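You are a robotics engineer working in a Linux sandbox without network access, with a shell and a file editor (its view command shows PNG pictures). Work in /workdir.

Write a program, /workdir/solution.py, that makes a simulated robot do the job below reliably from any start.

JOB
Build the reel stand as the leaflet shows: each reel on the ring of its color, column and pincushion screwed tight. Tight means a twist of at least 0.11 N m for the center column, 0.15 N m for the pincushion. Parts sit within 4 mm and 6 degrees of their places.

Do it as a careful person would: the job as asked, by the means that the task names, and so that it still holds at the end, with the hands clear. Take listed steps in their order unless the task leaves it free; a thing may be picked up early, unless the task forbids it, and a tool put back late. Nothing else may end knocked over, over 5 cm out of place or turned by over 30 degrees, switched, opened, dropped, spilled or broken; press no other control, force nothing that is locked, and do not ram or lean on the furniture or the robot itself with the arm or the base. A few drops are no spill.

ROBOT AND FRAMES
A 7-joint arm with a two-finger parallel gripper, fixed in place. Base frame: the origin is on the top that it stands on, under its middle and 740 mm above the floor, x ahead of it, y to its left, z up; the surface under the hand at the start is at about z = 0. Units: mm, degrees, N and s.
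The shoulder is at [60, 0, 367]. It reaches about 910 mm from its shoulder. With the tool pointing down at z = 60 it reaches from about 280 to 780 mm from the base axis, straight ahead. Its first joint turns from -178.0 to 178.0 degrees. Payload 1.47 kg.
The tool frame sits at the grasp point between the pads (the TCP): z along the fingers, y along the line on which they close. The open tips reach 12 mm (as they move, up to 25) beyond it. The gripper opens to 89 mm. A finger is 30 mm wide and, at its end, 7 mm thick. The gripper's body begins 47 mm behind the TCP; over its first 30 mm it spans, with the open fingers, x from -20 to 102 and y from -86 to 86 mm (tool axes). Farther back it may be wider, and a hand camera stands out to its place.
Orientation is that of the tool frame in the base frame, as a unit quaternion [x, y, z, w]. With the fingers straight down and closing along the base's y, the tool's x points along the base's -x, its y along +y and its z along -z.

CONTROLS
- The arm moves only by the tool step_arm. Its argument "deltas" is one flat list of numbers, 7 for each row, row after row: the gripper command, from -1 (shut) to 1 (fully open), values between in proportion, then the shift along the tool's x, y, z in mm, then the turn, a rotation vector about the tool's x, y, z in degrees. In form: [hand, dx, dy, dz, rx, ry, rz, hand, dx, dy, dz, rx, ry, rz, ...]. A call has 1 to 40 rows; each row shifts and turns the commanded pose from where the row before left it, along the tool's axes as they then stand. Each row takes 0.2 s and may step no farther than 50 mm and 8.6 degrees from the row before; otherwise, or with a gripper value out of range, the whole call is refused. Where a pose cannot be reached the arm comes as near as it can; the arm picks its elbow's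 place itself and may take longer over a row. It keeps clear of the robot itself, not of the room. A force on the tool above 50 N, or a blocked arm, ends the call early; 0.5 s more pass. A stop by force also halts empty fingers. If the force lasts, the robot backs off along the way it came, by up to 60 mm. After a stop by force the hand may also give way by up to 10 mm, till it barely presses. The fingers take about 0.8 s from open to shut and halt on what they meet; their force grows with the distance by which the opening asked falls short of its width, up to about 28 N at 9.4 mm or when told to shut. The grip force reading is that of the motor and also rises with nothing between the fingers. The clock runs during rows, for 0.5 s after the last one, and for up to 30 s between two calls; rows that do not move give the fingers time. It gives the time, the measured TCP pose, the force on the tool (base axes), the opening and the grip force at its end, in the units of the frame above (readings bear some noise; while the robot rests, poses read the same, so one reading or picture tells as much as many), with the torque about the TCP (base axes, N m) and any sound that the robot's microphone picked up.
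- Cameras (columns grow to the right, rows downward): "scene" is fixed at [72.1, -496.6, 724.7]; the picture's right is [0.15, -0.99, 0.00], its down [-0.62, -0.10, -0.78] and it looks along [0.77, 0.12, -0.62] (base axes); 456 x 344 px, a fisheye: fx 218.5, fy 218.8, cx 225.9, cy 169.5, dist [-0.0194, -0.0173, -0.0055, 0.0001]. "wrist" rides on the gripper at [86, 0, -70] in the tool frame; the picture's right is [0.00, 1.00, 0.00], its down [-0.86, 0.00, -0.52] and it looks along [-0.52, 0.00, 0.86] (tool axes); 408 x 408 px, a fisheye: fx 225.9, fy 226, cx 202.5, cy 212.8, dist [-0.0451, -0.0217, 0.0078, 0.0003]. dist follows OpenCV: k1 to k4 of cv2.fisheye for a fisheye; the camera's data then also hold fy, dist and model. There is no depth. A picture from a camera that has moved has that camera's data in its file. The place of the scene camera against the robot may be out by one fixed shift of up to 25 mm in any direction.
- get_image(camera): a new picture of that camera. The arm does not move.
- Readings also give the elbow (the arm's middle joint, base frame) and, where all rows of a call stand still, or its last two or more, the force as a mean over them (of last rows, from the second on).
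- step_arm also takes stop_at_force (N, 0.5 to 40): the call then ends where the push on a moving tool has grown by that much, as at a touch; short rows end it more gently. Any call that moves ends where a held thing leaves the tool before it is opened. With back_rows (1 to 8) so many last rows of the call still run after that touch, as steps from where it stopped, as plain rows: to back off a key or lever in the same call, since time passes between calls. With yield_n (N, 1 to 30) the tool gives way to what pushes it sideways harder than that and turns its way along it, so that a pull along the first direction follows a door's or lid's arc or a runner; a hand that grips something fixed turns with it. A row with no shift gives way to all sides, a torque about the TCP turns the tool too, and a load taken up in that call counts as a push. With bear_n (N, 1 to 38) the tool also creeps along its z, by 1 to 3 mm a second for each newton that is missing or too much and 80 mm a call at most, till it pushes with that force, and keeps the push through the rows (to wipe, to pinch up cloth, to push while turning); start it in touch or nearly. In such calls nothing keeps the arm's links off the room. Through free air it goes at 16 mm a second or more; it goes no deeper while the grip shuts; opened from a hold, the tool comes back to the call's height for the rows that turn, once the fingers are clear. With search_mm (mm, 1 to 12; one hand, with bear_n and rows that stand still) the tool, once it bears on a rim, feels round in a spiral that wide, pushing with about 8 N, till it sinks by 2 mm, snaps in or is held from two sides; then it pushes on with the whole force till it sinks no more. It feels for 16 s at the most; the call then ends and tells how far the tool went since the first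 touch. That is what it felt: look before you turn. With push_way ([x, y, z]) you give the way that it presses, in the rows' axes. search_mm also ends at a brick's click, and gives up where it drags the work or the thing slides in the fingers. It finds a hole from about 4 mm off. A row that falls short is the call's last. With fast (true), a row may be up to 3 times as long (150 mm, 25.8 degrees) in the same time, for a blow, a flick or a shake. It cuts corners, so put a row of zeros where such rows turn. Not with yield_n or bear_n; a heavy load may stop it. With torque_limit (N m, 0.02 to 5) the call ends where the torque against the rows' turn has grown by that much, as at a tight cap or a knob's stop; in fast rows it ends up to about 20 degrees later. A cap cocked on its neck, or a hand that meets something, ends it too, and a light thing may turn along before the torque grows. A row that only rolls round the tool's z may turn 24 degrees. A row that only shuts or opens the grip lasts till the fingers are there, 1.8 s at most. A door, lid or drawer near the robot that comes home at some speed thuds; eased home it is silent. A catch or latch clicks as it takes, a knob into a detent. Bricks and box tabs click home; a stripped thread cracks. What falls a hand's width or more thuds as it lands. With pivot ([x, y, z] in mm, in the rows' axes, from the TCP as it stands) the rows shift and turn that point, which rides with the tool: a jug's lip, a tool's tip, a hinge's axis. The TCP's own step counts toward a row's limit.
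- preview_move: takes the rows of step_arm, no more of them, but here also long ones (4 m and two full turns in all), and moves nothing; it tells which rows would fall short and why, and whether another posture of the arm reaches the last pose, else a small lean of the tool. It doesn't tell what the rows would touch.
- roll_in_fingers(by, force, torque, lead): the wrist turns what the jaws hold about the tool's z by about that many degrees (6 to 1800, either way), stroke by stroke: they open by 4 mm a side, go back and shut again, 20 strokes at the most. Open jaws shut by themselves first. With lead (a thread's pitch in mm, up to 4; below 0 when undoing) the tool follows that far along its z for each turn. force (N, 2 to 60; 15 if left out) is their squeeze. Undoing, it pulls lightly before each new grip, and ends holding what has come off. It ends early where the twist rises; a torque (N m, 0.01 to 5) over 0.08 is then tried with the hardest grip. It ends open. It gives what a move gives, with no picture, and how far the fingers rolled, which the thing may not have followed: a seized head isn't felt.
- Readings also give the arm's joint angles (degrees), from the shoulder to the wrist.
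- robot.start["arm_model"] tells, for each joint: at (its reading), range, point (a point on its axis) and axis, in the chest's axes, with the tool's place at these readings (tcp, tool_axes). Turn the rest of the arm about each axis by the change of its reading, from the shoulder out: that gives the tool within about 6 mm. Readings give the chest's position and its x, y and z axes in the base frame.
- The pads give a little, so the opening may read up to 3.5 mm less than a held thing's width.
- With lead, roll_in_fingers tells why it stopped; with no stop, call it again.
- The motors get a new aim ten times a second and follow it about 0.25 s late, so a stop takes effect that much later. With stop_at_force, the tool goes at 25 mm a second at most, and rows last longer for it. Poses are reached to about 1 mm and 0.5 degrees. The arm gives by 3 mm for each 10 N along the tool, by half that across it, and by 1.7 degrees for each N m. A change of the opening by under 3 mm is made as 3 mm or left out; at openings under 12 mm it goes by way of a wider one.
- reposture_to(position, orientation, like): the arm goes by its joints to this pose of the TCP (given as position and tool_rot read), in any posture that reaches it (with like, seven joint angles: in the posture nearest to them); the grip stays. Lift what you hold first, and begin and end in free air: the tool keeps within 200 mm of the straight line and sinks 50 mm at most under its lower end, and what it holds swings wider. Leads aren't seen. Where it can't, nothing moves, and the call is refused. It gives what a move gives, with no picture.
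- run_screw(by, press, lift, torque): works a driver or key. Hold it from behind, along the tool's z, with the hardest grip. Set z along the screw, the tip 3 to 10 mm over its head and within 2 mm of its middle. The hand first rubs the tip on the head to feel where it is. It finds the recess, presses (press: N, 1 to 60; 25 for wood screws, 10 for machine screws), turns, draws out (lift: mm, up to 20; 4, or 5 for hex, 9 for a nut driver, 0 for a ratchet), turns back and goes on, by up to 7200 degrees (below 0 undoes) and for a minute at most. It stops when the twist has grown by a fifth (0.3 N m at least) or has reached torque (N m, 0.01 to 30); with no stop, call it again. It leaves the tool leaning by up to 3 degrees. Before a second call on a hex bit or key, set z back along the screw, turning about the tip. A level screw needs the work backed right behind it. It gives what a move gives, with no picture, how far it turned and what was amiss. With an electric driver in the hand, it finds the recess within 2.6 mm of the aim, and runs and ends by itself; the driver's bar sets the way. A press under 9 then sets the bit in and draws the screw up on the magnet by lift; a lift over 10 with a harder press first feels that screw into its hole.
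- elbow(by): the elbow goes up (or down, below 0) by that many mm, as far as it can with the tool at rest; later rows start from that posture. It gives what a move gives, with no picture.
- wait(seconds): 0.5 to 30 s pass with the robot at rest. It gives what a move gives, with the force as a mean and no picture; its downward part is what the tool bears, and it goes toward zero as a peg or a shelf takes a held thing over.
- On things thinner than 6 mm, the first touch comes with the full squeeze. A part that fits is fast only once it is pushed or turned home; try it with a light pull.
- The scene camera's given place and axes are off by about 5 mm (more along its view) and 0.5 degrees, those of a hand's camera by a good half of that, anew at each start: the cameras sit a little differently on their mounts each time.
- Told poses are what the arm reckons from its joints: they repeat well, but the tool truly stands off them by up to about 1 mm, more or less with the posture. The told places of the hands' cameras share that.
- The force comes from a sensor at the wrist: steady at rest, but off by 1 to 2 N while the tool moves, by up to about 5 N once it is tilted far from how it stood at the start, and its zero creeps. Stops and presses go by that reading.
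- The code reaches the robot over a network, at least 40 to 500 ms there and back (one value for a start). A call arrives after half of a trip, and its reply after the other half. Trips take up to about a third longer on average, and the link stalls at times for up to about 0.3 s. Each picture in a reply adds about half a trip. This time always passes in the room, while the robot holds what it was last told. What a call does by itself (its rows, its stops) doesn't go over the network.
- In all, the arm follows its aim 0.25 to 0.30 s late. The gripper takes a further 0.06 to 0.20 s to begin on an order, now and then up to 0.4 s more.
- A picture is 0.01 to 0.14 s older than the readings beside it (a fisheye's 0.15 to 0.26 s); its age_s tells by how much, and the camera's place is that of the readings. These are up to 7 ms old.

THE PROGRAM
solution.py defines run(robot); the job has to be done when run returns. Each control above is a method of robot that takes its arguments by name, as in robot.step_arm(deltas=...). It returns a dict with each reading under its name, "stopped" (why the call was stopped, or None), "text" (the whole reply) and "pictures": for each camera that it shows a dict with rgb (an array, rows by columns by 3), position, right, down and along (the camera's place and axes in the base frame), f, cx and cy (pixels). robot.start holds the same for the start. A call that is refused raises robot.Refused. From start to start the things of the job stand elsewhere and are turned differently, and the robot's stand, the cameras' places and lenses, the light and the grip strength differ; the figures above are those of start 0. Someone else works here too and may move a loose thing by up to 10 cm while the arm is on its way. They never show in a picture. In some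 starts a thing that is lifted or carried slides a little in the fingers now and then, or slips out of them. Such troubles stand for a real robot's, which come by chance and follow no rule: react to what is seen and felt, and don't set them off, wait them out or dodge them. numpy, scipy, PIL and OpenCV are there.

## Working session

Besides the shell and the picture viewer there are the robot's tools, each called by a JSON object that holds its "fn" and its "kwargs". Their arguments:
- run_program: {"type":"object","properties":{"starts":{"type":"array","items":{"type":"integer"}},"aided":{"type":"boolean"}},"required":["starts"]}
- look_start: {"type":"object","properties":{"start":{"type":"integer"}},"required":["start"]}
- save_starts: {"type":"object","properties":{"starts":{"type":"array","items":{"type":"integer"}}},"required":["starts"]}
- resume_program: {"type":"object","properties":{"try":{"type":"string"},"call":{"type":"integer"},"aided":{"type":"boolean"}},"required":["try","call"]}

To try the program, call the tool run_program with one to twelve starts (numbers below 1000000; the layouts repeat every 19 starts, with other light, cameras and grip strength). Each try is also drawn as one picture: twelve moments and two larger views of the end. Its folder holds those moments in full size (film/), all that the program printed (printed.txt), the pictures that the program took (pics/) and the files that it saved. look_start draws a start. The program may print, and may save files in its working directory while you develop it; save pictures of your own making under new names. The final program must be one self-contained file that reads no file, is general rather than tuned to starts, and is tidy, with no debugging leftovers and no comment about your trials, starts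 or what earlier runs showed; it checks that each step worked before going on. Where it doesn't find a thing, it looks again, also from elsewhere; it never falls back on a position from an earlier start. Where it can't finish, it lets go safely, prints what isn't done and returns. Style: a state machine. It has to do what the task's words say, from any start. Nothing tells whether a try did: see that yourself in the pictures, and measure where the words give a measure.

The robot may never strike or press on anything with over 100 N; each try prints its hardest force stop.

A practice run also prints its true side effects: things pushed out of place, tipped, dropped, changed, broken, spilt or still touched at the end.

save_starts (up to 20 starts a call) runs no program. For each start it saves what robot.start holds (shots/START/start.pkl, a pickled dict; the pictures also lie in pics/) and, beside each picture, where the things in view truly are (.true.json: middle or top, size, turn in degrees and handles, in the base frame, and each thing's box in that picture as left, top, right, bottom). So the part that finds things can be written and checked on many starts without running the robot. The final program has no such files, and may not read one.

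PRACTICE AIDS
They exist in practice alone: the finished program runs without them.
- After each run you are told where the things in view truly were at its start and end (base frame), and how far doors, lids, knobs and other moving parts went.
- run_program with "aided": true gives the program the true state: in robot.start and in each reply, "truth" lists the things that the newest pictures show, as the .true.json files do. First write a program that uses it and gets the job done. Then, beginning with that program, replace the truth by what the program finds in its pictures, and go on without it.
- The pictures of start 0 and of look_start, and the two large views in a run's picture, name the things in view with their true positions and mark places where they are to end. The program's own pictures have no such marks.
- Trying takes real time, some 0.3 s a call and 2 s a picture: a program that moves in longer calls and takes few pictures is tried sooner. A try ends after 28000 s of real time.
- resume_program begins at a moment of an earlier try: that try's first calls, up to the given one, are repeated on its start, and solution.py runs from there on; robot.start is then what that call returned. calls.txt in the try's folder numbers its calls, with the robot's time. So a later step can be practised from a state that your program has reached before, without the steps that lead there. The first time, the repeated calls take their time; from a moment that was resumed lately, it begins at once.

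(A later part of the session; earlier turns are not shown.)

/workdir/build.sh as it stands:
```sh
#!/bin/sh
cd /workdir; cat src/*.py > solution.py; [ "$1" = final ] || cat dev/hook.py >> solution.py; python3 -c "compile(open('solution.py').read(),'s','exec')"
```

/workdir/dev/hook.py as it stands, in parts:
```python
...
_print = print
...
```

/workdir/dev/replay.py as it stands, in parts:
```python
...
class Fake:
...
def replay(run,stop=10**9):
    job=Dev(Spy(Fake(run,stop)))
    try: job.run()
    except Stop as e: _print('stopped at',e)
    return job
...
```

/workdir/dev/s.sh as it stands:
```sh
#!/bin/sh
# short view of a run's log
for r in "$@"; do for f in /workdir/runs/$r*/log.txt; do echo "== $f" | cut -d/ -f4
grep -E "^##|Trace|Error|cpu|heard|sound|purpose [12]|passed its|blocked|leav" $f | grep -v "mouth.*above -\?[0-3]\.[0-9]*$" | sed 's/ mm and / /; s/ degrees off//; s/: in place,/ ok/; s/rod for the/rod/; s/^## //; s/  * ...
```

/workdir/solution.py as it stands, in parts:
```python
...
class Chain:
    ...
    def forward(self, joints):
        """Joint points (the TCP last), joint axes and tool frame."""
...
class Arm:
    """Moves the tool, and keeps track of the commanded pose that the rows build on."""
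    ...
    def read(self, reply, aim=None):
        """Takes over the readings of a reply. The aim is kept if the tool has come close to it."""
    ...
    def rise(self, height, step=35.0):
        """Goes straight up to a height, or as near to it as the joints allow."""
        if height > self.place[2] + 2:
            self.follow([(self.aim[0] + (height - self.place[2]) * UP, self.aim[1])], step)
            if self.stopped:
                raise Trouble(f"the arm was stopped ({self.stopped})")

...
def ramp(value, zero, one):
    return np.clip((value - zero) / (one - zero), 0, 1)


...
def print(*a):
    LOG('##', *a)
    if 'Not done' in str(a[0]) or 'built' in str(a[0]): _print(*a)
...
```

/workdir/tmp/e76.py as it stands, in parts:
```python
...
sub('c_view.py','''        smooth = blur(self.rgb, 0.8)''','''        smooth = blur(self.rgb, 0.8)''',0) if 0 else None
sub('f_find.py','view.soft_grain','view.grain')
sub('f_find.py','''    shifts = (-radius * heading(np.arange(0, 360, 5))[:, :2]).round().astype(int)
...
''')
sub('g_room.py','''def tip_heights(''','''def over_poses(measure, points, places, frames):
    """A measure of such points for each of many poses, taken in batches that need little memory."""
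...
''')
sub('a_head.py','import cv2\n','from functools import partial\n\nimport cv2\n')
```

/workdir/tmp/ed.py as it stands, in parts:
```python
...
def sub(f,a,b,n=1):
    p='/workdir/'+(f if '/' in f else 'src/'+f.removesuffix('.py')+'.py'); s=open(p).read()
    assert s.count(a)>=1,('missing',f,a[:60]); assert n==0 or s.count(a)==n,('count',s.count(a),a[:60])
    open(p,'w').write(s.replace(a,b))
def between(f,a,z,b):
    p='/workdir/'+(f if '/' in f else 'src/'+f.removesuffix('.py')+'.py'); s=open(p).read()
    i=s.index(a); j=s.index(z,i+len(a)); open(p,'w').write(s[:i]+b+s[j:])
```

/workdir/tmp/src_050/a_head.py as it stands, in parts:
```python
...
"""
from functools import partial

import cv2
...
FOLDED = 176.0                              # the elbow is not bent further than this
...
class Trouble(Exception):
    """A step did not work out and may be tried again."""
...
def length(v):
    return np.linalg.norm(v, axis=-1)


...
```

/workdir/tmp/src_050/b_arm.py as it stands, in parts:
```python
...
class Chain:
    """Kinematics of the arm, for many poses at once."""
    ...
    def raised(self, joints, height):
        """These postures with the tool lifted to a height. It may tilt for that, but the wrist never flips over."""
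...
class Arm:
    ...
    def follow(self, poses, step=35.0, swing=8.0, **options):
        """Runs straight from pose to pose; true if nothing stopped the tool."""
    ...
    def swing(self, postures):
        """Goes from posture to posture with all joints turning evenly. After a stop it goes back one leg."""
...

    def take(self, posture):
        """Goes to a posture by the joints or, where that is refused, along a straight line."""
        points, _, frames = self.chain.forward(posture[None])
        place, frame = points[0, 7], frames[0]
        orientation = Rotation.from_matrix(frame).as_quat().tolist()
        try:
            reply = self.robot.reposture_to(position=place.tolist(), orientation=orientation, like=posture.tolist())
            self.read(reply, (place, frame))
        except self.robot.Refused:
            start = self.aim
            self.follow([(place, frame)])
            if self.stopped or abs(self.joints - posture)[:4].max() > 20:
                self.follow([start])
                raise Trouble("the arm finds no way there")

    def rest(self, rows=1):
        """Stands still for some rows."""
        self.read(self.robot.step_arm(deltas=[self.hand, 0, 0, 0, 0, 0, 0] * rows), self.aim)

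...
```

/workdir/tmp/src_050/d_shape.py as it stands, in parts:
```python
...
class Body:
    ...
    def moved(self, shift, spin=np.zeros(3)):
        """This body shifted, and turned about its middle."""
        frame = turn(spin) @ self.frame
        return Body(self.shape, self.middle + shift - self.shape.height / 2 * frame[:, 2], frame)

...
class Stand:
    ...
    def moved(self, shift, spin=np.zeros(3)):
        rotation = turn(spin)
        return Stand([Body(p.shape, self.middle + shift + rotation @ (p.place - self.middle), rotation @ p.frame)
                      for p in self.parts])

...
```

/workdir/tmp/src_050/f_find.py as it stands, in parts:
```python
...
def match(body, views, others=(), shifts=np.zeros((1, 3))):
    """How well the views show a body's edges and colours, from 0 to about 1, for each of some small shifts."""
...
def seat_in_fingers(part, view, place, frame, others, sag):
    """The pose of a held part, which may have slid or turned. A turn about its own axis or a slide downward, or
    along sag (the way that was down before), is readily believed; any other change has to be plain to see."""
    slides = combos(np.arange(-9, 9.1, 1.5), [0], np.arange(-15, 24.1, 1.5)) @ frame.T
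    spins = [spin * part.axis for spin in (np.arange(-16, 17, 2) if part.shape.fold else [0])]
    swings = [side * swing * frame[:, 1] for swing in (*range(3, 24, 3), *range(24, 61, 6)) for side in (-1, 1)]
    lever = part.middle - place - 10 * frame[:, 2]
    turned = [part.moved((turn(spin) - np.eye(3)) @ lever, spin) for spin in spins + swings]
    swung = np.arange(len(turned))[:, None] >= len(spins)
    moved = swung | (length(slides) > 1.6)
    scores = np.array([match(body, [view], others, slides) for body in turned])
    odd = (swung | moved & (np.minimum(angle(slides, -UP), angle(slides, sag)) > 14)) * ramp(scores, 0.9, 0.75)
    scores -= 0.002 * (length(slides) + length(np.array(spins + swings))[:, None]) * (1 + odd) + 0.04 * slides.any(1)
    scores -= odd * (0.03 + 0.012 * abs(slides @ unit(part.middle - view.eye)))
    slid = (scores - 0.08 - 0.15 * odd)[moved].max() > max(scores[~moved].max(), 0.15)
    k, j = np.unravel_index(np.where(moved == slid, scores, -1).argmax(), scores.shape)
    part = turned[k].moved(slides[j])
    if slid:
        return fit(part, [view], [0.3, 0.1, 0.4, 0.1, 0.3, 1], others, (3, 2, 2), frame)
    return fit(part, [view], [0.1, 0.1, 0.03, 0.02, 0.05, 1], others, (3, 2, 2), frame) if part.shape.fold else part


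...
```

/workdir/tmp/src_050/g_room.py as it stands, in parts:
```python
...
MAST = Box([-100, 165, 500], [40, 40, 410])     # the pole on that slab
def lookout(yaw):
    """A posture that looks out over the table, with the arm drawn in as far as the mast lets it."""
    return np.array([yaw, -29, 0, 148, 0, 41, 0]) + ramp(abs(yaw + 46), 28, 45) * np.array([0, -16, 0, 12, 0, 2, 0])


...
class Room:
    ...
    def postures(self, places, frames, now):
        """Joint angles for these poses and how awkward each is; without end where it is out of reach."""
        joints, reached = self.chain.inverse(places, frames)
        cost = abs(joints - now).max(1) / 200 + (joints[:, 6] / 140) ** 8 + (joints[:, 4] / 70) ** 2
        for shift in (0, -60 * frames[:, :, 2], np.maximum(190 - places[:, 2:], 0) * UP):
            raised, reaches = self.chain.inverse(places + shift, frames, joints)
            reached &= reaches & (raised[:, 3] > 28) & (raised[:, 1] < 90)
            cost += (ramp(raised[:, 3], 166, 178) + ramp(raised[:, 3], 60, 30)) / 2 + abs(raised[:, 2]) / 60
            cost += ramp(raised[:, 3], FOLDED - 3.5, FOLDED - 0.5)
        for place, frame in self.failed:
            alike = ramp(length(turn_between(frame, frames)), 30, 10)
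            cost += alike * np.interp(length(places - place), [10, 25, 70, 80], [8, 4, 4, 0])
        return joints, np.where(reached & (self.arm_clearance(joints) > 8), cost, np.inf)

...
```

```bash
cd /workdir; cat src/*.py > solution.py; cat >> solution.py <<'EOF'

def run(robot):
    arm = Arm(robot); arm.rise(300)
    def to(p):
        points, _, frames = arm.chain.forward(np.array([p], float))
        try:
            arm.read(robot.reposture_to(position=points[0, 7].tolist(), orientation=Rotation.from_matrix(frames[0]).as_quat().tolist(), like=list(map(float, p))))
            return 'B' if arm.stopped else '.'
        except robot.Refused: return 'R'
    out = []
    for yaw in range(-112, 12, 8):
        s = ''
        for j2 in (-25, -29, -33, -37, -41, -45, -25):
            s += to([yaw, j2, 0, 148 - (j2 + 29) * 0.75, 0, 42, 0])
        out.append(f'{yaw} {s}')
    print(' | '.join(out))
EOF
```

```text
(no output)
```

{"fn": "run_program", "kwargs": {"starts": [123], "aided": true}}

```text
start 123: the program ran to its end; ended at 129 s after 113 calls; force stops 0; side effects: none; picture: runs/051_start123/film.png
truly, at the start (base frame, mm): brass rod middle [610.0, -330.0, 52.0], turned 0.0 degrees; cotton reel middle [581.0, -247.0, 31.0], turned 173.0 degrees; brass rod middle [560.0, -330.0, 52.0], turned 0.0 degrees; cotton reel middle [512.0, -174.0, 17.0], turned 4.0 degrees; brass rod middle [510.0, -330.0, 52.0], turned 0.0 degrees; cotton reel middle [646.0, -287.0, 31.0], turned 20.0 degrees; top plate middle [45.0, -300.0, 26.0], turned 180.0 degrees; thimble middle [95.0, -228.0, 19.0], turned 0.0 degrees; center column middle [173.0, -398.0, 19.0], turned -131.0 degrees; pincushion middle [160.0, -255.0, 31.0], turned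 0.0 degrees; stand leaflet middle [58.0, -559.0, 133.0], turned 178.0 degrees; top parts board middle [90.0, -300.0, 9.0], turned 180.0 degrees; stand foot middle [330.0, -280.0, 21.0], turned 180.0 degrees; orange shorts middle [-195.0, -225.0, 42.0], its own corners (two of the hem, then the upper outer ends) [[-167.0, -177.0, 1.0], [-251.0, -211.0, 1.0], [-219.0, -263.0, 4.0], [-170.0, -262.0, 1.0]], the middle of its top edge [-175.0, -299.0, 2.0], 19% lying open
truly, at the end (base frame, mm): brass rod middle [610.0, -330.0, 52.0], turned 0.0 degrees; cotton reel middle [581.0, -247.0, 31.0], turned 173.0 degrees; brass rod middle [560.0, -330.0, 52.0], turned 0.0 degrees; cotton reel middle [512.0, -174.0, 17.0], turned 4.0 degrees; brass rod middle [510.0, -330.0, 52.0], turned 0.0 degrees; cotton reel middle [646.0, -287.0, 31.0], turned 20.0 degrees; top plate middle [45.0, -300.0, 26.0], turned 180.0 degrees; thimble middle [95.0, -228.0, 19.0], turned 0.0 degrees; center column middle [173.0, -398.0, 19.0], turned -131.0 degrees; pincushion middle [160.0, -255.0, 31.0], turned 0.0 degrees
-112 ....... | -104 ....... | -96 ....... | -88 ....RR. | -80 ...RRR. | -72 ....RR. | -64 ....RR. | -56 .....R. | -48 .....R. | -40 .....R. | -32 .....R. | -24 .....R. | -16 ....... | -8 ....... | 0 ....... | 8 .......
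```

```bash
cd /workdir; cat > tmp/t79.py <<'EOF'
exec(open('/workdir/dev/replay.py').read())
f=Fake('050_start123'); ch=Chain(f.start['arm_model'])
T='-112 ....... | -104 ....... | -96 ....... | -88 ....RR. | -80 ...RRR. | -72 ....RR. | -64 ....RR. | -56 .....R. | -48 .....R. | -40 .....R. | -32 .....R. | -24 .....R. | -16 ....... | -8 .......'
for t in T.split(' | '):
    y,s=t.split(); J=np.array([[int(y),j2,0,148-(j2+29)*.75,0,42,0] for j2 in (-25,-29,-33,-37,-41,-45)],float); p=ch.forward(J)[0]
    links=np.linspace(p[:,3],p[:,5],7,axis=1); whole=np.concatenate([np.linspace(p[:,1],p[:,2],6,axis=1),links],1)
    _print(y,s,length((whole-MAST.middle)[...,:2]).min(1).round())
_print(p[-1].round())
EOF
python3 tmp/t79.py
```

```text
-112 ....... [210. 210. 210. 211. 210. 210.]
-104 ....... [195. 195. 195. 196. 195. 195.]
-96 ....... [178. 176. 177. 176. 176. 177.]
-88 ....RR. [161. 157. 155. 154. 155. 154.]
-80 ...RRR. [145. 138. 133. 130. 129. 130.]
-72 ....RR. [131. 120. 111. 106. 102. 101.]
-64 ....RR. [119. 105.  93.  83.  76.  72.]
-56 .....R. [110.  93.  78.  64.  53.  45.]
-48 .....R. [106.  88.  71.  54.  38.  24.]
-40 .....R. [107.  90.  73.  57.  43.  32.]
-32 .....R. [114.  98.  84.  72.  63.  57.]
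-24 .....R. [124. 111. 101.  93.  88.  86.]
-16 ....... [137. 128. 121. 117. 115. 115.]
-8 ....... [152. 147. 143. 141. 142. 142.]
[[  60.    0.  367.]
 [  60.    0.  367.]
 [-145.   29.  574.]
 [-108.   24.  611.]
 [ 231.  -24.  537.]
 [ 231.  -24.  537.]
 [ 338.  -39.  477.]
 [ 396.  -47.  339.]]
```

```bash
cd /workdir/tmp; python3 - <<'EOF'
from ed import *
between('b_arm.py','''    def take(self, posture):''','''    def rest(''','''    def take(self, posture):
        """Goes to a posture by the joints or, where the robot's own body forbids that, along a straight line."""
        points, _, frames = self.chain.forward(posture[None])
        place, frame = points[0, 7], frames[0]
        orientation = Rotation.from_matrix(frame).as_quat().tolist()
        with suppress(self.robot.Refused):
            reply = self.robot.reposture_to(position=place.tolist(), orientation=orientation, like=posture.tolist())
            self.read(reply, (place, frame))
            if "robot's body" not in (self.stopped or ""):
                return
        start = self.aim
        self.follow([(place, frame)])
        if self.stopped or abs(self.joints - posture)[:4].max() > 20:
            self.follow([start])
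            raise Trouble("the arm finds no way there")

''')
sub('a_head.py','from functools import partial\n','from contextlib import suppress\nfrom functools import partial\n')
EOF
cd ..; cat src/*.py > solution.py; cat >> solution.py <<'EOF'

def run(robot):
    arm = Arm(robot); arm.rise(300)
    for yaw in (-88, -58, -86, -110, -84, -60, -82, -100):
        try: arm.swing([lookout(yaw)]); arm.rest(); print(yaw, arm.joints.round().tolist(), arm.stopped)
        except Trouble as t: print(yaw, t)
EOF
cd tmp; python3 - <<'EOF'
from ed import *
sub('g_room.py','ramp(abs(yaw + 46), 28, 45)','ramp(abs(yaw + 56), 38, 50)')
EOF
cd ..; dev/l.sh 050_start129 "no way there" 3 | cut -c1-150;  python3 dev/calls.py 050_start129 70 100 | cut -c1-110
```

```text
 REFUSED reposture_to it found no way there; nothing moved
## centre column: the arm finds no way there
[79 118s] recover centre column
70 step 305.3 165.8 41.8 | 23 29 4 136 11 47 -30 | 40.8 -1 0 1 
71 step 305.3 165.7 41.7 | 23 29 4 136 11 47 -30 | 26.0 -1 0 0 
72 step 305.3 165.8 41.7 | 23 29 4 136 11 47 -30 | 26.0 -1 0 0 
73 step 305.1 165.7 76.9 | 23 22 5 137 10 52 -29 | 26.0 -1 0 0 
74 step 305.2 165.7 76.7 | 23 22 5 137 10 52 -29 | 26.0 -1 0 0 
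76 repo 305.4 165.4 156.6 | 22 9 5 137 10 64 -29 | 26.0 -1 0 0 
77 repo 299.5 398.7 156.3 | 64 25 -1 112 -12 61 -68 | 26.0 -1 -1 -1 
refused reposture_to
78 step 38.6 634.6 156.3 | 92 44 12 86 -49 60 -101 | 26.0 0 0 0 
79 step 298.7 397.3 156.8 | 63 25 1 112 -13 61 -68 | 26.0 0 0 0 
80 step 299.1 397.4 157.3 | 63 25 1 112 -13 61 -68 | 26.0 0 0 0 
81 step 299.0 397.5 186.8 | 63 22 1 111 -12 65 -68 | 26.0 0 0 0 
82 step 299.1 397.5 186.7 | 63 22 1 111 -12 65 -68 | 26.0 0 0 0 
84 repo 57.0 512.1 149.0 | 92 23 -2 119 1 38 -123 | 26.0 0 0 0 
85 repo 57.0 512.5 129.7 | 89 26 1 119 -1 36 -121 | 26.0 -1 0 0 
86 step 56.6 512.0 78.8 | 89 32 2 118 -2 29 -120 | 26.0 0 0 0 
87 step 56.6 511.9 79.0 | 89 32 2 118 -2 29 -120 | 26.0 0 0 0 
89 step 56.9 512.2 69.1 | 89 34 2 118 -2 28 -120 | 26.0 0 0 0 
90 step 57.0 512.6 45.0 | 88 37 2 117 -3 26 -120 | 26.0 0 0 0 in row 17: the force on the tool changed b
91 step 57.2 512.6 46.3 | 88 37 2 117 -3 26 -120 | 26.0 0 0 0 
92 step 57.2 512.6 46.3 | 88 37 2 117 -3 26 -120 | 34.8 0 0 0 
93 step 57.2 512.6 46.3 | 88 37 2 117 -3 26 -120 | 34.8 0 0 0 
94 step 57.6 512.3 96.1 | 87 30 3 119 -3 32 -120 | 34.8 -1 0 0 
95 step 57.9 511.4 155.0 | 86 22 5 119 -3 39 -120 | 34.8 0 0 0 
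96 step 57.9 511.8 155.3 | 86 22 5 119 -3 39 -120 | 88.8 0 0 0 
97 step 57.9 511.8 155.3 | 86 22 5 119 -3 39 -120 | 88.8 0 0 0 
98 repo 42.4 501.3 126.3 | 87 24 3 121 6 34 -94 | 88.4 0 0 1 
99 step 42.6 501.3 126.4 | 87 24 3 121 6 34 -95 | 88.8 -1 0 0 
```

{"fn": "run_program", "kwargs": {"starts": [123], "aided": true}}

```text
start 123: the program ran to its end; ended at 27 s after 20 calls; force stops 0; side effects: none; picture: runs/052_start123/film.png
truly, at the start (base frame, mm): brass rod middle [610.0, -330.0, 52.0], turned 0.0 degrees; cotton reel middle [581.0, -247.0, 31.0], turned 173.0 degrees; brass rod middle [560.0, -330.0, 52.0], turned 0.0 degrees; cotton reel middle [512.0, -174.0, 17.0], turned 4.0 degrees; brass rod middle [510.0, -330.0, 52.0], turned 0.0 degrees; cotton reel middle [646.0, -287.0, 31.0], turned 20.0 degrees; top plate middle [45.0, -300.0, 26.0], turned 180.0 degrees; thimble middle [95.0, -228.0, 19.0], turned 0.0 degrees; center column middle [173.0, -398.0, 19.0], turned -131.0 degrees; pincushion middle [160.0, -255.0, 31.0], turned 0.0 degrees; stand leaflet middle [58.0, -559.0, 133.0], turned 178.0 degrees; top parts board middle [90.0, -300.0, 9.0], turned 180.0 degrees; stand foot middle [330.0, -280.0, 21.0], turned 180.0 degrees; orange shorts middle [-195.0, -225.0, 42.0], its own corners (two of the hem, then the upper outer ends) [[-167.0, -177.0, 1.0], [-251.0, -211.0, 1.0], [-219.0, -263.0, 4.0], [-170.0, -262.0, 1.0]], the middle of its top edge [-175.0, -299.0, 2.0], 19% lying open
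truly, at the end (base frame, mm): brass rod middle [610.0, -330.0, 52.0], turned 0.0 degrees; cotton reel middle [581.0, -247.0, 31.0], turned 173.0 degrees; brass rod middle [560.0, -330.0, 52.0], turned 0.0 degrees; cotton reel middle [512.0, -174.0, 17.0], turned 4.0 degrees; brass rod middle [510.0, -330.0, 52.0], turned 0.0 degrees; cotton reel middle [646.0, -287.0, 31.0], turned 20.0 degrees; top plate middle [45.0, -300.0, 26.0], turned 180.0 degrees; thimble middle [95.0, -228.0, 19.0], turned 0.0 degrees; center column middle [173.0, -398.0, 19.0], turned -131.0 degrees; pincushion middle [160.0, -255.0, 31.0], turned 0.0 degrees; stand leaflet middle [58.0, -559.0, 133.0], turned 178.0 degrees; top parts board middle [90.0, -300.0, 9.0], turned 180.0 degrees; orange shorts middle [-195.0, -225.0, 42.0], its own corners (two of the hem, then the upper outer ends) [[-167.0, -177.0, 1.0], [-251.0, -211.0, 1.0], [-219.0, -263.0, 4.0], [-170.0, -262.0, 1.0]], the middle of its top edge [-175.0, -299.0, 2.0], 19% lying open
-88 [-90.0, -42.0, 2.0, 158.0, 2.0, 42.0, -2.0] None
-58 [-58.0, -29.0, -0.0, 148.0, -0.0, 41.0, 0.0] None
-86 [-89.0, -40.0, 3.0, 156.0, 3.0, 43.0, -2.0] None
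-110 [-111.0, -45.0, 1.0, 160.0, 1.0, 43.0, -1.0] None
-84 [-92.0, -39.0, 8.0, 155.0, 8.0, 43.0, -6.0] None
-60 [-59.0, -29.0, -1.0, 148.0, -1.0, 41.0, 1.0] None
-82 [-82.0, -36.0, -0.0, 154.0, -0.0, 42.0, 0.0] None
-100 [-98.0, -45.0, -2.0, 160.0, -2.0, 43.0, 1.0] None
```

```bash
cd /workdir/tmp; python3 - <<'EOF'
from ed import *
sub('g_room.py','''            cost += ramp(raised[:, 3], FOLDED - 3.5, FOLDED - 0.5)
''','''            cost += ramp(raised[:, 3], FOLDED - 3.5, FOLDED - 0.5) + ramp(raised[:, 0], 100, 108) * (raised[:, 1] > 0)
''')
EOF
cd ..; n=$(grep -n "SLID \[ 0 -1  5\]" runs/050_start128/log.txt | head -1 | cut -d: -f1); sed -n "$((n-8)),$((n+40))p" runs/050_start128/log.txt | grep -v "^  stand" | sed 's/stop step_arm stopped in row.*was ask//; s/  */ /g' | cut -c1-130
```

```text
 letgo [ 310.3 -269.2 1.2] [-40. 36. -2. 122. -12. 50. -12.]
[720 1181s] locate thimble
 find thimble [(0.56, [309, -269, 12], 4), (0.27, [305, -268, 36], 93), (0.13, [320, -272, 37], 0)]
[734 1202s] pick thimble
 part [ 309.4 -268.9 12.2] T[0.4 0.1 1.2] tilt 4/0
 match pick thimble 0.58
 held [ 0.8 0. 17. ] 0.30 w 18.50 purpose 0 [-51. 18. 4. 153. 6. 6. 81.]
[746 1226s] insert thimble
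## SLID [ 0 -1 5] left 5
 inhand [1.5 0. 0. ] [ 0. -0. -0.] m -0.03 T[-1.4 0.5 5.1] tilt 0/1
## SLID [-2 0 5] left 6
 inhand [1.5 0. 0. ] [ 0. -0. 0.] m 0.18 T[-3.1 -0.3 4.9] tilt 0/1
## SLID [-3 0 5] left 6
 inhand [ 0. -0. -0.] [-0. -0. 0.] m 0.15 T[-3.3 -0.2 5. ] tilt 0/1
 e [168.1 230.8 71.4] [ 0. -0.9 1. ] [0.13, 0.01, 0.01] 17.30
 lower: mouth [0. 0.] above 17.17
## SLID [-3 0 4] left 5
 inhand [0. 0. 0.] [-0. 0. 0.] m 0.13 T[-2.7 -0.6 4.4] tilt 0/2
## SLID [-3 0 5] left 5
 inhand [ 0. -0. 0.] [-0. 0. 0.] m 0.16 T[-2.7 -0.6 4.6] tilt 0/2
 e [168.5 231.1 71.8] [-0.2 -0.8 1.2] [0.13, -0.01, 0.01] 17.30
 lower: mouth [0. 0.] above 17.54
## SLID [-3 0 5] left 6
 inhand [ 0. -0. -0.] [-0. -0. -0.] m 0.09 T[-2.9 -0.4 4.7] tilt 0/2
## SLID [-3 0 4] left 6
 inhand [ 1.5 -0. 0. ] [-0. -0. -0.] m 0.20 T[-4.4 -0.4 4.4] tilt 0/2
## SLID [-5 1 5] left 7
 inhand [ 0. -0. -0.] [ 0. -0. 0.] m 0.16 T[-4.7 -0.9 5.2] tilt 0/3
 [166.4 230.4 59.5] [-0.1 -0.9 1. ] [0.13, 0.01, 0.01] 17.30
 lower: mouth [-3. -0.3] above 5.26
## SLID [-5 0 5] left 7
 inhand [-0. 0. 0.] [-0. 0. 0.] m 0.08 T[-4.8 -0. 4.6] tilt 0/1
 letgo [161.4 229.8 32.3] [ 64. 9. 1. 171. 1. 0. -121.]
[785 1278s] check thimble
 match check thimble 0.48
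## thimble: in place, 1.2 mm and 0.2 degrees off
 rods [-0.2 -0.5] T[-0.2 0.4 -0.5] tilt 0/0 [ 0.3 -0.2] T[-0.6 -0.1 -0.5] tilt 0/0 [-0.2 0.4] T[ 0.3 0.1 -0.5] tilt 0/0
[797 1295s] begin_step top plate
[797 1295s] locate top plate
 find top plate [(0.92, [250, -55, 26], 0)]
[809 1312s] pick top plate
 part [250.1 -54.8 26. ] T[ 0.1 0.2 -0. ] tilt 0/0
```

```bash
cd /workdir/tmp; python3 - <<'EOF'
from ed import *
sub('f_find.py','''    part = turned[k].moved(slides[j])
''','''    if scores[k, j] > 0.22:                 # a part that hardly shows is taken to sit as it did
        part = turned[k].moved(slides[j])
''')
EOF
cd ..; grep -h -B3 -A3 "thimble" /dev/null; python3 - <<'EOF'
import glob,re,numpy as np
# true in-hand errors of the thimble at each look
E=[]
for f in sorted(glob.glob('runs/0[45]*/log.txt')):
    on=False
    for l in open(f):
        if l.startswith('['): on='insert thimble' in l
        m=on and re.match(r'  inhand \[(.*?)\] .* m ([-0-9.]+) T\[(.*?)\]',l)
        if m: E.append((np.abs(np.array(m[1].replace('-',' -').split(),float)).max(),float(m[2]),*np.array(m[3].replace('-',' -').split(),float)))
E=np.array(E); print(len(E)); e=np.hypot(E[:,2],E[:,3])
print('score pct',np.percentile(E[:,1],[5,25,50,75,95])); print('xy err pct',np.percentile(e,[50,90,97,100])); 
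s=E[:,0]>1; print('shifted',s.sum(),E[s][:,:2].round(2).tolist()[:20],e[s].round(1)[:20])
EOF
```

```text
175
score pct [0.04  0.11  0.2   0.32  0.483]
xy err pct [0.72801099 1.8258844  2.8919058  4.8       ]
shifted 36 [[1.5, 0.12], [1.5, 0.12], [1.5, 0.11], [1.5, 0.28], [1.5, 0.32], [1.5, 0.21], [1.5, 0.51], [1.5, 0.44], [1.5, 0.23], [1.5, 0.21], [1.5, 0.21], [1.5, 0.2], [1.5, 0.43], [1.5, 0.23], [1.5, 0.29], [1.5, 0.32], [1.5, 0.31], [1.5, 0.29], [6.0, 0.36], [1.5, 0.22]] [0.7 0.5 2.1 0.9 0.5 1.8 0.5 2.4 0.7 0.7 1.8 1.6 1.  0.7 1.  0.6 1.6 0.4
 0.7 1.3]
```

```bash
cd /workdir; awk 'length>120{print FILENAME":"FNR": "$0}' src/*.py; ./build.sh; cp -r src tmp/src_053
```

```text
(no output)
```

{"fn": "run_program", "kwargs": {"starts": [133,134,135,136,137,138,142,147,148,150], "aided": true}}

```text
start 133: the program ran to its end; ended at 1499 s after 793 calls; force stops 0; side effects: none; picture: runs/053_start133/film.png
truly, at the start (base frame, mm): brass rod middle [332.0, -134.0, 52.0], turned 91.0 degrees; cotton reel middle [260.0, -130.0, 31.0], turned 16.0 degrees; brass rod middle [333.0, -184.0, 52.0], turned 91.0 degrees; cotton reel middle [267.0, -272.0, 31.0], turned -14.0 degrees; brass rod middle [334.0, -234.0, 52.0], turned 91.0 degrees; cotton reel middle [166.0, -140.0, 23.0], turned 74.0 degrees; top plate middle [288.0, -709.0, 26.0], turned -95.0 degrees; center column middle [406.0, -541.0, 13.0], turned 12.0 degrees; pincushion middle [253.0, -590.0, 31.0], turned 85.0 degrees; small neck band middle [450.0, -102.0, 2.0], its own corners [[415.0, -182.0, 1.0], [482.0, -182.0, 1.0], [484.0, -181.0, 2.0], [418.0, -182.0, 3.0]], 56% lying open; reel board middle [293.0, -185.0, 16.0], turned -89.0 degrees; grey cardigan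 middle [245.0, 109.0, 28.0], its own corners (two of the hem, then the upper outer ends) [[253.0, 183.0, 3.0], [315.0, 30.0, 3.0], [244.0, 54.0, 5.0], [188.0, 111.0, 2.0]], the middle of its top edge [303.0, 136.0, 2.0], 16% lying open
truly, at the end (base frame, mm): cotton reel middle [259.0, -385.0, 49.0], turned 5.0 degrees; brass rod middle [259.0, -385.0, 54.0], turned 14.0 degrees; cotton reel middle [321.0, -419.0, 49.0], turned 106.0 degrees; top plate middle [281.0, -420.0, 95.0], turned -91.0 degrees; center column middle [280.0, -420.0, 71.0], turned 27.0 degrees; pincushion middle [280.0, -420.0, 127.0], turned 95.0 degrees; stand foot middle [280.0, -420.0, 21.0], turned -90.0 degrees; reel board middle [293.0, -185.0, 16.0], turned -89.0 degrees; stand leaflet middle [521.0, -604.0, 133.0], turned -92.0 degrees; small neck band middle [450.0, -102.0, 2.0], its own corners [[415.0, -182.0, 1.0], [482.0, -182.0, 1.0], [484.0, -181.0, 2.0], [418.0, -182.0, 3.0]], 56% lying open; top parts board middle [292.0, -664.0, 9.0], turned -95.0 degrees
The reel stand is built.

start 134: the program ran to its end; ended at 1507 s after 800 calls; force stops 0; side effects: none; picture: runs/053_start134/film.png
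truly, at the start (base frame, mm): brass rod middle [700.0, 233.0, 52.0], turned 45.0 degrees; cotton reel middle [641.0, 364.0, 23.0], turned 175.0 degrees; brass rod middle [665.0, 198.0, 52.0], turned 45.0 degrees; cotton reel middle [755.0, 211.0, 23.0], turned -109.0 degrees; brass rod middle [629.0, 162.0, 52.0], turned 45.0 degrees; cotton reel middle [708.0, 319.0, 27.0], turned 179.0 degrees; top plate middle [280.0, -124.0, 26.0], turned -126.0 degrees; thimble middle [251.0, -41.0, 19.0], turned 54.0 degrees; center column middle [363.0, -216.0, 13.0], turned 138.0 degrees; pincushion middle [311.0, -4.0, 31.0], turned 54.0 degrees; stand foot middle [467.0, 71.0, 21.0], turned -135.0 degrees; reel board middle [636.0, 226.0, 16.0], turned -135.0 degrees; top parts board middle [307.0, -87.0, 9.0], turned -126.0 degrees
truly, at the end (base frame, mm): cotton reel middle [476.0, 111.0, 49.0], turned 120.0 degrees; brass rod middle [476.0, 112.0, 54.0], turned -150.0 degrees; cotton reel middle [496.0, 43.0, 49.0], turned 72.0 degrees; cotton reel middle [426.0, 59.0, 49.0], turned 151.0 degrees; top plate middle [466.0, 71.0, 95.0], turned -135.0 degrees; thimble middle [421.0, 117.0, 37.0], turned 150.0 degrees; center column middle [466.0, 71.0, 71.0], turned -141.0 degrees; pincushion middle [466.0, 71.0, 127.0], turned 61.0 degrees; stand foot middle [466.0, 71.0, 21.0], turned -135.0 degrees; reel board middle [636.0, 226.0, 16.0], turned -135.0 degrees; top parts board middle [307.0, -87.0, 9.0], turned -126.0 degrees; small neck band middle [812.0, 175.0, 2.0], its own corners [[731.0, 143.0, 1.0], [777.0, 96.0, 1.0], [780.0, 95.0, 2.0], [732.0, 141.0, 3.0]], 56% lying open
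The reel stand is built.

start 135: the program ran to its end; ended at 1785 s after 1115 calls; force stops 0; side effects: none; picture: runs/053_start135/film.png
truly, at the start (base frame, mm): brass rod middle [523.0, 127.0, 52.0], turned 45.0 degrees; cotton reel middle [513.0, 246.0, 23.0], turned 37.0 degrees; brass rod middle [488.0, 92.0, 52.0], turned 45.0 degrees; cotton reel middle [318.0, 102.0, 23.0], turned 134.0 degrees; brass rod middle [453.0, 56.0, 52.0], turned 45.0 degrees; cotton reel middle [572.0, 203.0, 23.0], turned 173.0 degrees; top plate middle [105.0, -245.0, 26.0], turned -132.0 degrees; thimble middle [86.0, -159.0, 19.0], turned 48.0 degrees; center column middle [241.0, -294.0, 13.0], turned 126.0 degrees; pincushion middle [150.0, -129.0, 31.0], turned 48.0 degrees; grey cardigan middle [639.0, 363.0, 28.0], its own corners (two of the hem, then the upper outer ends) [[697.0, 410.0, 3.0], [633.0, 258.0, 3.0], [600.0, 326.0, 5.0], [600.0, 405.0, 2.0]], the middle of its top edge [699.0, 342.0, 2.0], 16% lying open; reel board middle [460.0, 120.0, 16.0], turned -135.0 degrees
truly, at the end (base frame, mm): cotton reel middle [300.0, 5.0, 49.0], turned 103.0 degrees; brass rod middle [300.0, 4.0, 54.0], turned 111.0 degrees; cotton reel middle [318.0, -65.0, 49.0], turned 20.0 degrees; cotton reel middle [250.0, -46.0, 49.0], turned 136.0 degrees; top plate middle [289.0, -35.0, 95.0], turned -17.0 degrees; thimble middle [243.0, 10.0, 37.0], turned -79.0 degrees; center column middle [289.0, -35.0, 71.0], turned 64.0 degrees; pincushion middle [289.0, -35.0, 127.0], turned -138.0 degrees; stand foot middle [289.0, -35.0, 21.0], turned -135.0 degrees; reel board middle [460.0, 121.0, 16.0], turned -135.0 degrees; top parts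 board middle [136.0, -211.0, 9.0], turned -132.0 degrees; small neck band middle [635.0, 69.0, 2.0], its own corners [[554.0, 37.0, 1.0], [600.0, -10.0, 1.0], [603.0, -11.0, 2.0], [555.0, 35.0, 3.0]], 56% lying open; stand leaflet middle [307.0, -398.0, 133.0], turned -131.0 degrees
The reel stand is built.

start 136: the program ran to its end; ended at 1325 s after 875 calls; force stops 0; side effects: none; picture: runs/053_start136/film.png
truly, at the start (base frame, mm): brass rod middle [615.0, 187.0, 52.0], turned 41.0 degrees; cotton reel middle [460.0, 271.0, 23.0], turned 23.0 degrees; brass rod middle [578.0, 154.0, 52.0], turned 41.0 degrees; cotton reel middle [508.0, 155.0, 31.0], turned -27.0 degrees; brass rod middle [540.0, 121.0, 52.0], turned 41.0 degrees; cotton reel middle [506.0, 337.0, 23.0], turned 56.0 degrees; top plate middle [173.0, -180.0, 26.0], turned -135.0 degrees; thimble middle [158.0, -94.0, 19.0], turned 45.0 degrees; center column middle [321.0, -119.0, 21.0], turned 174.0 degrees; pincushion middle [223.0, -67.0, 31.0], turned 45.0 degrees; stand leaflet middle [432.0, -287.0, 133.0], turned -140.0 degrees; top parts board middle [205.0, -149.0, 9.0], turned -135.0 degrees; stand foot middle [361.0, 35.0, 21.0], turned -135.0 degrees
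truly, at the end (base frame, mm): cotton reel middle [370.0, 75.0, 49.0], turned 167.0 degrees; cotton reel middle [390.0, 7.0, 49.0], turned -3.0 degrees; brass rod middle [390.0, 7.0, 54.0], turned -43.0 degrees; cotton reel middle [321.0, 24.0, 49.0], turned -24.0 degrees; top plate middle [360.0, 35.0, 95.0], turned -135.0 degrees; thimble middle [314.0, 81.0, 37.0], turned 146.0 degrees; center column middle [360.0, 35.0, 71.0], turned -30.0 degrees; pincushion middle [360.0, 35.0, 127.0], turned -34.0 degrees; stand foot middle [360.0, 35.0, 21.0], turned -135.0 degrees; reel board middle [551.0, 184.0, 16.0], turned -139.0 degrees; stand leaflet middle [432.0, -287.0, 133.0], turned -140.0 degrees; top parts board middle [205.0, -149.0, 9.0], turned -135.0 degrees; small neck band middle [705.0, 139.0, 2.0], its own corners [[625.0, 108.0, 1.0], [671.0, 61.0, 1.0], [673.0, 60.0, 2.0], [626.0, 106.0, 3.0]], 56% lying open
The reel stand is built.

start 137: the program ran to its end; ended at 1309 s after 790 calls; force stops 0; side effects: none; picture: runs/053_start137/film.png
truly, at the start (base frame, mm): brass rod middle [618.0, -338.0, 52.0], turned -1.0 degrees; cotton reel middle [601.0, -181.0, 23.0], turned 60.0 degrees; brass rod middle [568.0, -337.0, 52.0], turned -1.0 degrees; cotton reel middle [456.0, -268.0, 23.0], turned -23.0 degrees; brass rod middle [518.0, -337.0, 52.0], turned -1.0 degrees; cotton reel middle [693.0, -283.0, 17.0], turned 98.0 degrees; top plate middle [56.0, -296.0, 26.0], turned -178.0 degrees; thimble middle [104.0, -223.0, 19.0], turned 2.0 degrees; center column middle [158.0, -410.0, 13.0], turned -63.0 degrees; pincushion middle [170.0, -248.0, 31.0], turned 2.0 degrees; stand leaflet middle [125.0, -539.0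, 133.0], turned -180.0 degrees; top parts board middle [101.0, -295.0, 9.0], turned -178.0 degrees; stand foot middle [330.0, -280.0, 21.0], turned 180.0 degrees
truly, at the end (base frame, mm): cotton reel middle [365.0, -258.0, 49.0], turned -157.0 degrees; cotton reel middle [294.0, -260.0, 49.0], turned -32.0 degrees; top plate middle [330.0, -280.0, 95.0], turned -60.0 degrees; thimble middle [331.0, -214.0, 37.0], turned 112.0 degrees; center column middle [330.0, -280.0, 71.0], turned -81.0 degrees; pincushion middle [330.0, -280.0, 127.0], turned -46.0 degrees; stand foot middle [330.0, -280.0, 21.0], turned 180.0 degrees; top parts board middle [101.0, -295.0, 9.0], turned -178.0 degrees; stand leaflet middle [125.0, -539.0, 133.0], turned -180.0 degrees; reel board middle [569.0, -297.0, 16.0], turned 179.0 degrees
The reel stand is built.

start 138: the program ran to its end; ended at 1561 s after 1002 calls; force stops 0; side effects: none; picture: runs/053_start138/film.png
truly, at the start (base frame, mm): brass rod middle [559.0, 92.0, 52.0], turned 45.0 degrees; cotton reel middle [418.0, 141.0, 27.0], turned 162.0 degrees; brass rod middle [523.0, 56.0, 52.0], turned 45.0 degrees; cotton reel middle [625.0, 46.0, 19.0], turned -127.0 degrees; brass rod middle [488.0, 21.0, 52.0], turned 45.0 degrees; cotton reel middle [585.0, 188.0, 23.0], turned 85.0 degrees; top plate middle [138.0, -286.0, 26.0], turned -135.0 degrees; thimble middle [122.0, -200.0, 19.0], turned 45.0 degrees; center column middle [231.0, -381.0, 13.0], turned -70.0 degrees; pincushion middle [187.0, -173.0, 31.0], turned 45.0 degrees; stand leaflet middle [340.0, -437.0, 133.0], turned -135.0 degrees; top parts board middle [170.0, -255.0, 9.0], turned -135.0 degrees; stand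 foot middle [325.0, -71.0, 21.0], turned -135.0 degrees; thumb nut middle [265.0, -343.0, 776.0], turned 45.0 degrees
truly, at the end (base frame, mm): cotton reel middle [335.0, -31.0, 49.0], turned -81.0 degrees; top plate middle [325.0, -71.0, 95.0], turned -15.0 degrees; thimble middle [278.0, -24.0, 37.0], turned -84.0 degrees; pincushion middle [325.0, -71.0, 127.0], turned 23.0 degrees; stand foot middle [325.0, -71.0, 21.0], turned -135.0 degrees; reel board middle [495.0, 85.0, 16.0], turned -135.0 degrees; top parts board middle [170.0, -255.0, 9.0], turned -135.0 degrees; stand leaflet middle [340.0, -437.0, 133.0], turned -135.0 degrees; small neck band middle [671.0, 33.0, 2.0], its own corners [[590.0, 1.0, 1.0], [636.0, -46.0, 1.0], [639.0, -47.0, 2.0], [591.0, -1.0, 3.0]], 55% lying open
The reel stand is built.

start 142: the program ran to its end; ended at 1279 s after 733 calls; force stops 0; side effects: none; picture: runs/053_start142/film.png
truly, at the start (base frame, mm): brass rod middle [610.0, -330.0, 52.0], turned 0.0 degrees; cotton reel middle [581.0, -247.0, 31.0], turned 173.0 degrees; brass rod middle [560.0, -330.0, 52.0], turned 0.0 degrees; cotton reel middle [512.0, -174.0, 17.0], turned 4.0 degrees; brass rod middle [510.0, -330.0, 52.0], turned 0.0 degrees; cotton reel middle [646.0, -287.0, 31.0], turned 20.0 degrees; top plate middle [45.0, -300.0, 26.0], turned 180.0 degrees; thimble middle [95.0, -228.0, 19.0], turned 0.0 degrees; center column middle [173.0, -398.0, 19.0], turned -131.0 degrees; pincushion middle [160.0, -255.0, 31.0], turned 0.0 degrees; stand foot middle [330.0, -280.0, 21.0], turned 180.0 degrees; reel board middle [560.0, -290.0, 16.0], turned -180.0 degrees
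truly, at the end (base frame, mm): cotton reel middle [365.0, -258.0, 49.0], turned -80.0 degrees; cotton reel middle [293.0, -260.0, 49.0], turned -50.0 degrees; top plate middle [330.0, -280.0, 95.0], turned 179.0 degrees; thimble middle [330.0, -215.0, 37.0], turned -137.0 degrees; center column middle [330.0, -279.0, 71.0], turned 62.0 degrees; pincushion middle [330.0, -279.0, 127.0], turned -18.0 degrees; stand foot middle [330.0, -279.0, 21.0], turned 180.0 degrees; top parts board middle [90.0, -300.0, 9.0], turned -180.0 degrees; reel board middle [560.0, -290.0, 16.0], turned 180.0 degrees; stand leaflet middle [58.0, -559.0, 133.0], turned 178.0 degrees
The reel stand is built.

start 147: the program ran to its end; ended at 1836 s after 1171 calls; force stops 0; side effects: none; picture: runs/053_start147/film.png
truly, at the start (base frame, mm): brass rod middle [280.0, 510.0, 52.0], turned 90.0 degrees; cotton reel middle [174.0, 466.0, 31.0], turned -152.0 degrees; brass rod middle [280.0, 460.0, 52.0], turned 90.0 degrees; cotton reel middle [241.0, 390.0, 31.0], turned -136.0 degrees; brass rod middle [280.0, 410.0, 52.0], turned 90.0 degrees; cotton reel middle [215.0, 584.0, 17.0], turned -173.0 degrees; top plate middle [250.0, -55.0, 26.0], turned -90.0 degrees; thimble middle [178.0, -5.0, 19.0], turned 90.0 degrees; center column middle [373.0, -11.0, 13.0], turned 144.0 degrees; pincushion middle [357.0, 86.0, 28.0], turned 11.0 degrees; stand foot middle [230.0, 230.0, 21.0], turned -90.0 degrees; stand leaflet middle [505.0, -8.0, 133.0], turned -94.0 degrees; reel board middle [240.0, 460.0, 16.0], turned -90.0 degrees; small neck band middle [400.0, 547.0, 2.0], its own corners [[365.0, 468.0, 1.0], [431.0, 467.0, 1.0], [434.0, 468.0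, 2.0], [368.0, 468.0, 3.0]], 56% lying open; top parts board middle [250.0, -10.0, 9.0], turned -90.0 degrees
truly, at the end (base frame, mm): cotton reel middle [209.0, 264.0, 49.0], turned -32.0 degrees; brass rod middle [209.0, 265.0, 54.0], turned -105.0 degrees; cotton reel middle [271.0, 231.0, 49.0], turned -134.0 degrees; brass rod middle [271.0, 230.0, 54.0], turned 47.0 degrees; top plate middle [230.0, 230.0, 95.0], turned 29.0 degrees; thimble middle [165.0, 229.0, 37.0], turned 4.0 degrees; center column middle [230.0, 230.0, 71.0], turned 90.0 degrees; pincushion middle [230.0, 230.0, 127.0], turned -85.0 degrees; stand foot middle [230.0, 230.0, 21.0], turned -90.0 degrees; reel board middle [240.0, 460.0, 16.0], turned -90.0 degrees; top parts board middle [250.0, -10.0, 9.0], turned -90.0 degrees; small neck band middle [400.0, 547.0, 2.0], its own corners [[365.0, 468.0, 1.0], [431.0, 467.0, 1.0], [434.0, 468.0, 2.0], [368.0, 468.0, 3.0]], 56% lying open; stand leaflet middle [505.0, -8.0, 133.0], turned -94.0 degrees
The reel stand is built.

start 148: the program ran to its end; ended at 1896 s after 964 calls; force stops 0; side effects: none; picture: runs/053_start148/film.png
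truly, at the start (base frame, mm): brass rod middle [330.0, 560.0, 52.0], turned 90.0 degrees; cotton reel middle [182.0, 650.0, 23.0], turned 127.0 degrees; brass rod middle [330.0, 510.0, 52.0], turned 90.0 degrees; cotton reel middle [345.0, 380.0, 17.0], turned 18.0 degrees; brass rod middle [330.0, 460.0, 52.0], turned 90.0 degrees; cotton reel middle [196.0, 491.0, 27.0], turned 125.0 degrees; top plate middle [288.0, -4.0, 26.0], turned -93.0 degrees; thimble middle [219.0, 50.0, 19.0], turned 87.0 degrees; center column middle [307.0, 180.0, 15.0], turned -68.0 degrees; pincushion middle [250.0, 113.0, 31.0], turned 87.0 degrees; stand foot middle [280.0, 280.0, 21.0], turned -90.0 degrees; reel board middle [290.0, 510.0, 16.0], turned -90.0 degrees; small neck band middle [450.0, 598.0, 2.0], its own corners [[415.0, 518.0, 1.0], [481.0, 518.0, 1.0], [484.0, 519.0, 2.0], [417.0, 518.0, 3.0]], 56% lying open; top parts board middle [291.0, 41.0, 9.0], turned -93.0 degrees
truly, at the end (base frame, mm): cotton reel middle [258.0, 315.0, 49.0], turned -104.0 degrees; cotton reel middle [260.0, 244.0, 49.0], turned 37.0 degrees; top plate middle [279.0, 280.0, 95.0], turned 30.0 degrees; thimble middle [215.0, 281.0, 37.0], turned -130.0 degrees; pincushion middle [280.0, 280.0, 127.0], turned 109.0 degrees; stand foot middle [280.0, 280.0, 21.0], turned -90.0 degrees; reel board middle [290.0, 510.0, 16.0], turned -90.0 degrees; top parts board middle [291.0, 41.0, 9.0], turned -93.0 degrees; stand leaflet middle [539.0, 42.0, 133.0], turned -83.0 degrees; small neck band middle [450.0, 598.0, 2.0], its own corners [[415.0, 518.0, 1.0], [481.0, 518.0, 1.0], [484.0, 519.0, 2.0], [417.0, 518.0, 3.0]], 56% lying open
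The reel stand is built.

start 150: the program ran to its end; ended at 1360 s after 834 calls; force stops 0; side effects: none; picture: runs/053_start150/film.png
truly, at the start (base frame, mm): brass rod middle [637.0, 141.0, 52.0], turned 36.0 degrees; cotton reel middle [541.0, 191.0, 31.0], turned 71.0 degrees; brass rod middle [597.0, 111.0, 52.0], turned 36.0 degrees; cotton reel middle [691.0, 173.0, 27.0], turned 65.0 degrees; brass rod middle [557.0, 82.0, 52.0], turned 36.0 degrees; cotton reel middle [530.0, 266.0, 23.0], turned 151.0 degrees; top plate middle [196.0, -206.0, 26.0], turned -145.0 degrees; thimble middle [196.0, -119.0, 19.0], turned 35.0 degrees; center column middle [294.0, -239.0, 21.0], turned 30.0 degrees; pincushion middle [264.0, -103.0, 31.0], turned 35.0 degrees; stand foot middle [396.0, 0.0, 21.0], turned -135.0 degrees; reel board middle [573.0, 143.0, 16.0], turned -144.0 degrees
truly, at the end (base frame, mm): cotton reel middle [406.0, 39.0, 49.0], turned -144.0 degrees; cotton reel middle [426.0, -29.0, 49.0], turned 135.0 degrees; cotton reel middle [356.0, -12.0, 49.0], turned 62.0 degrees; top plate middle [396.0, -1.0, 95.0], turned -136.0 degrees; thimble middle [351.0, 45.0, 37.0], turned 161.0 degrees; center column middle [396.0, 0.0, 71.0], turned -141.0 degrees; pincushion middle [396.0, 0.0, 127.0], turned 126.0 degrees; stand foot middle [396.0, 0.0, 21.0], turned -135.0 degrees; reel board middle [573.0, 143.0, 16.0], turned -144.0 degrees; top parts board middle [233.0, -180.0, 9.0], turned -145.0 degrees; stand leaflet middle [397.0, -378.0, 133.0], turned -132.0 degrees; small neck band middle [741.0, 104.0, 2.0], its own corners [[660.0, 73.0, 1.0], [706.0, 25.0, 1.0], [709.0, 24.0, 2.0], [661.0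, 70.0, 3.0]], 56% lying open
The reel stand is built.
```

```bash
cd /workdir; dev/s.sh 053 | sed 's/P \([12]\) \[[^]]*\]/P\1/g; s/rod [a-z]* reel ok[ 0-9.]*;//g; s/[a-z]* reel ok;//g; s/the arm was stopped (the held thing[^;]*;[^;]*;/DROP;/g' | cut -c1-600; grep -c REFUSED runs/053*/log.txt | grep -v ":0"
```

```text
053_start133
P1;BADFIT [ 1 0 -2];centre column ok, 0.28 N m;BADFIT [ 2 0 -2];thimble ok;P1;top plate ok;pincushion ok, 0.45 N m;The reel stand is built.;cpu 88;
053_start134
P2;centre column: something is in the hand's way;P1;heard: thud;centre column: DROP;SLID [-1 0 23] left 0;centre column ok, 0.31 N m;BADFIT [-1 0 -3];thimble ok;top plate ok;pincushion ok, 0.43 N m;The reel stand is built.;cpu 99;
053_start135
P2;P1;SLID [-1 -1 -2] left 2;centre column ok, 0.29 N m;SLID [ 0 0 12] left 12;SLID [ 1 0 12] left 12;SLID [ 0 -1 11] left 12;GAUGE [-0. -0. 11.9];SLID [ 5 0 13] left 14;SLID [ 4 0 12] left 13;SLID [ 4 0 12] left 14;GAUGE [ 3.6 0. 13.3];SLID [3 0 0] left 3;SLID [ 3 1 -2] left 4;SLID [ 2 0 -2] left 3;SLID [ 2 1 -2] left 3;SLID [ 3 0 -2] left 3;SLID [ 2 0 -2] left 3;GAUGE [-0.5 -0. -1.7];SLID [3 0 0] left 3;SLID [ 3 1 -2] left 4;SLID [ 3 0 -3] left 4;rod blue reel: DROP;rod blue reel: the arm finds no way there;GAUGE [ 1.8 -0. 1.8];P1;SLID [2 0 1] left 3;SLID [ 2 0 -1] left 2;P1;P1;thimble ok;to
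053_start136
P2;P1;centre column ok, 0.35 N m;BADFIT [ 2 0 -2];SLID [ 0 0 -2] left 3;SLID [ 1 0 -2] left 2;thimble ok;P1;top plate ok;P1;pincushion ok, 0.46 N m;The reel stand is built.;cpu 102;
053_start137
P1;SLID [-1 1 -2] left 2;centre column ok, 0.31 N m;SLID [ 2 0 -2] left 2;P2;P1;thimble ok;top plate ok;pincushion ok, 0.62 N m;The reel stand is built.;cpu 94;
053_start138
P2;SLID [ 2 0 -3] left 2;SLID [ 1 0 -3] left 3;P1;centre column ok, 0.29 N m;GAUGE [ 0. -0. -1.1];P2;P1;P1;BADFIT [-2 0 1];thimble ok;top plate ok;P1;pincushion ok, 0.29 N m;The reel stand is built.;cpu 111;
053_start142
P1;SLID [-1 0 -2] left 2;centre column ok, 0.36 N m;P2;thimble ok;top plate ok;pincushion ok, 0.49 N m;The reel stand is built.;cpu 86;
053_start147
P2;heard: thud;centre column: DROP;P2;P1;centre column ok, 0.32 N m;GAUGE [ 0. -0. -0.9];2 SLID [ 2 0 -2] left 2;P2;P1;SLID [-16 -1 14] left 21;blue reel: something is in the hand's way;P2;P1;blue reel: DROP;P1;SLID [2 1 2] left 2;thimble ok;P1;top plate ok;P1;pincushion ok, 0.52 N m;The reel stand is built.;cpu 130;
053_start148
P2;P1;centre column ok, 0.36 N m;P2;P1;SLID [-1 0 9] left 2;SLID [ 1 0 -2] left 3;SLID [ 1 -1 -3] left 3;BADFIT [-1 0 3];SLID [-1 0 3] left 4;SLID [-3 0 3] left 4;SLID [-2 0 3] left 4;SLID [-3 0 3] left 4;SLID [-2 0 4] left 4;SLID [-2 0 3] left 4;SLID [-2 0 3] left 5;thimble ok;P1;top plate: DROP;P1;top plate ok;P1;pincushion ok, 0.43 N m;The reel stand is built.;cpu 122;
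053_start150
centre column: the arm was stopped (stopped in row 4: the held thing left the tool; the co;P2;P1;centre column: something is in the hand's way;SLID [-1 1 3] left 3;SLID [-2 0 2] left 4;SLID [ 1 1 -3] left 4;BADFIT [ 1 1 -2];centre column ok, 0.33 N m;thimble ok;top plate ok;P1;pincushion ok, 0.41 N m;The reel stand is built.;cpu 101;
runs/053_start135/log.txt:1
```

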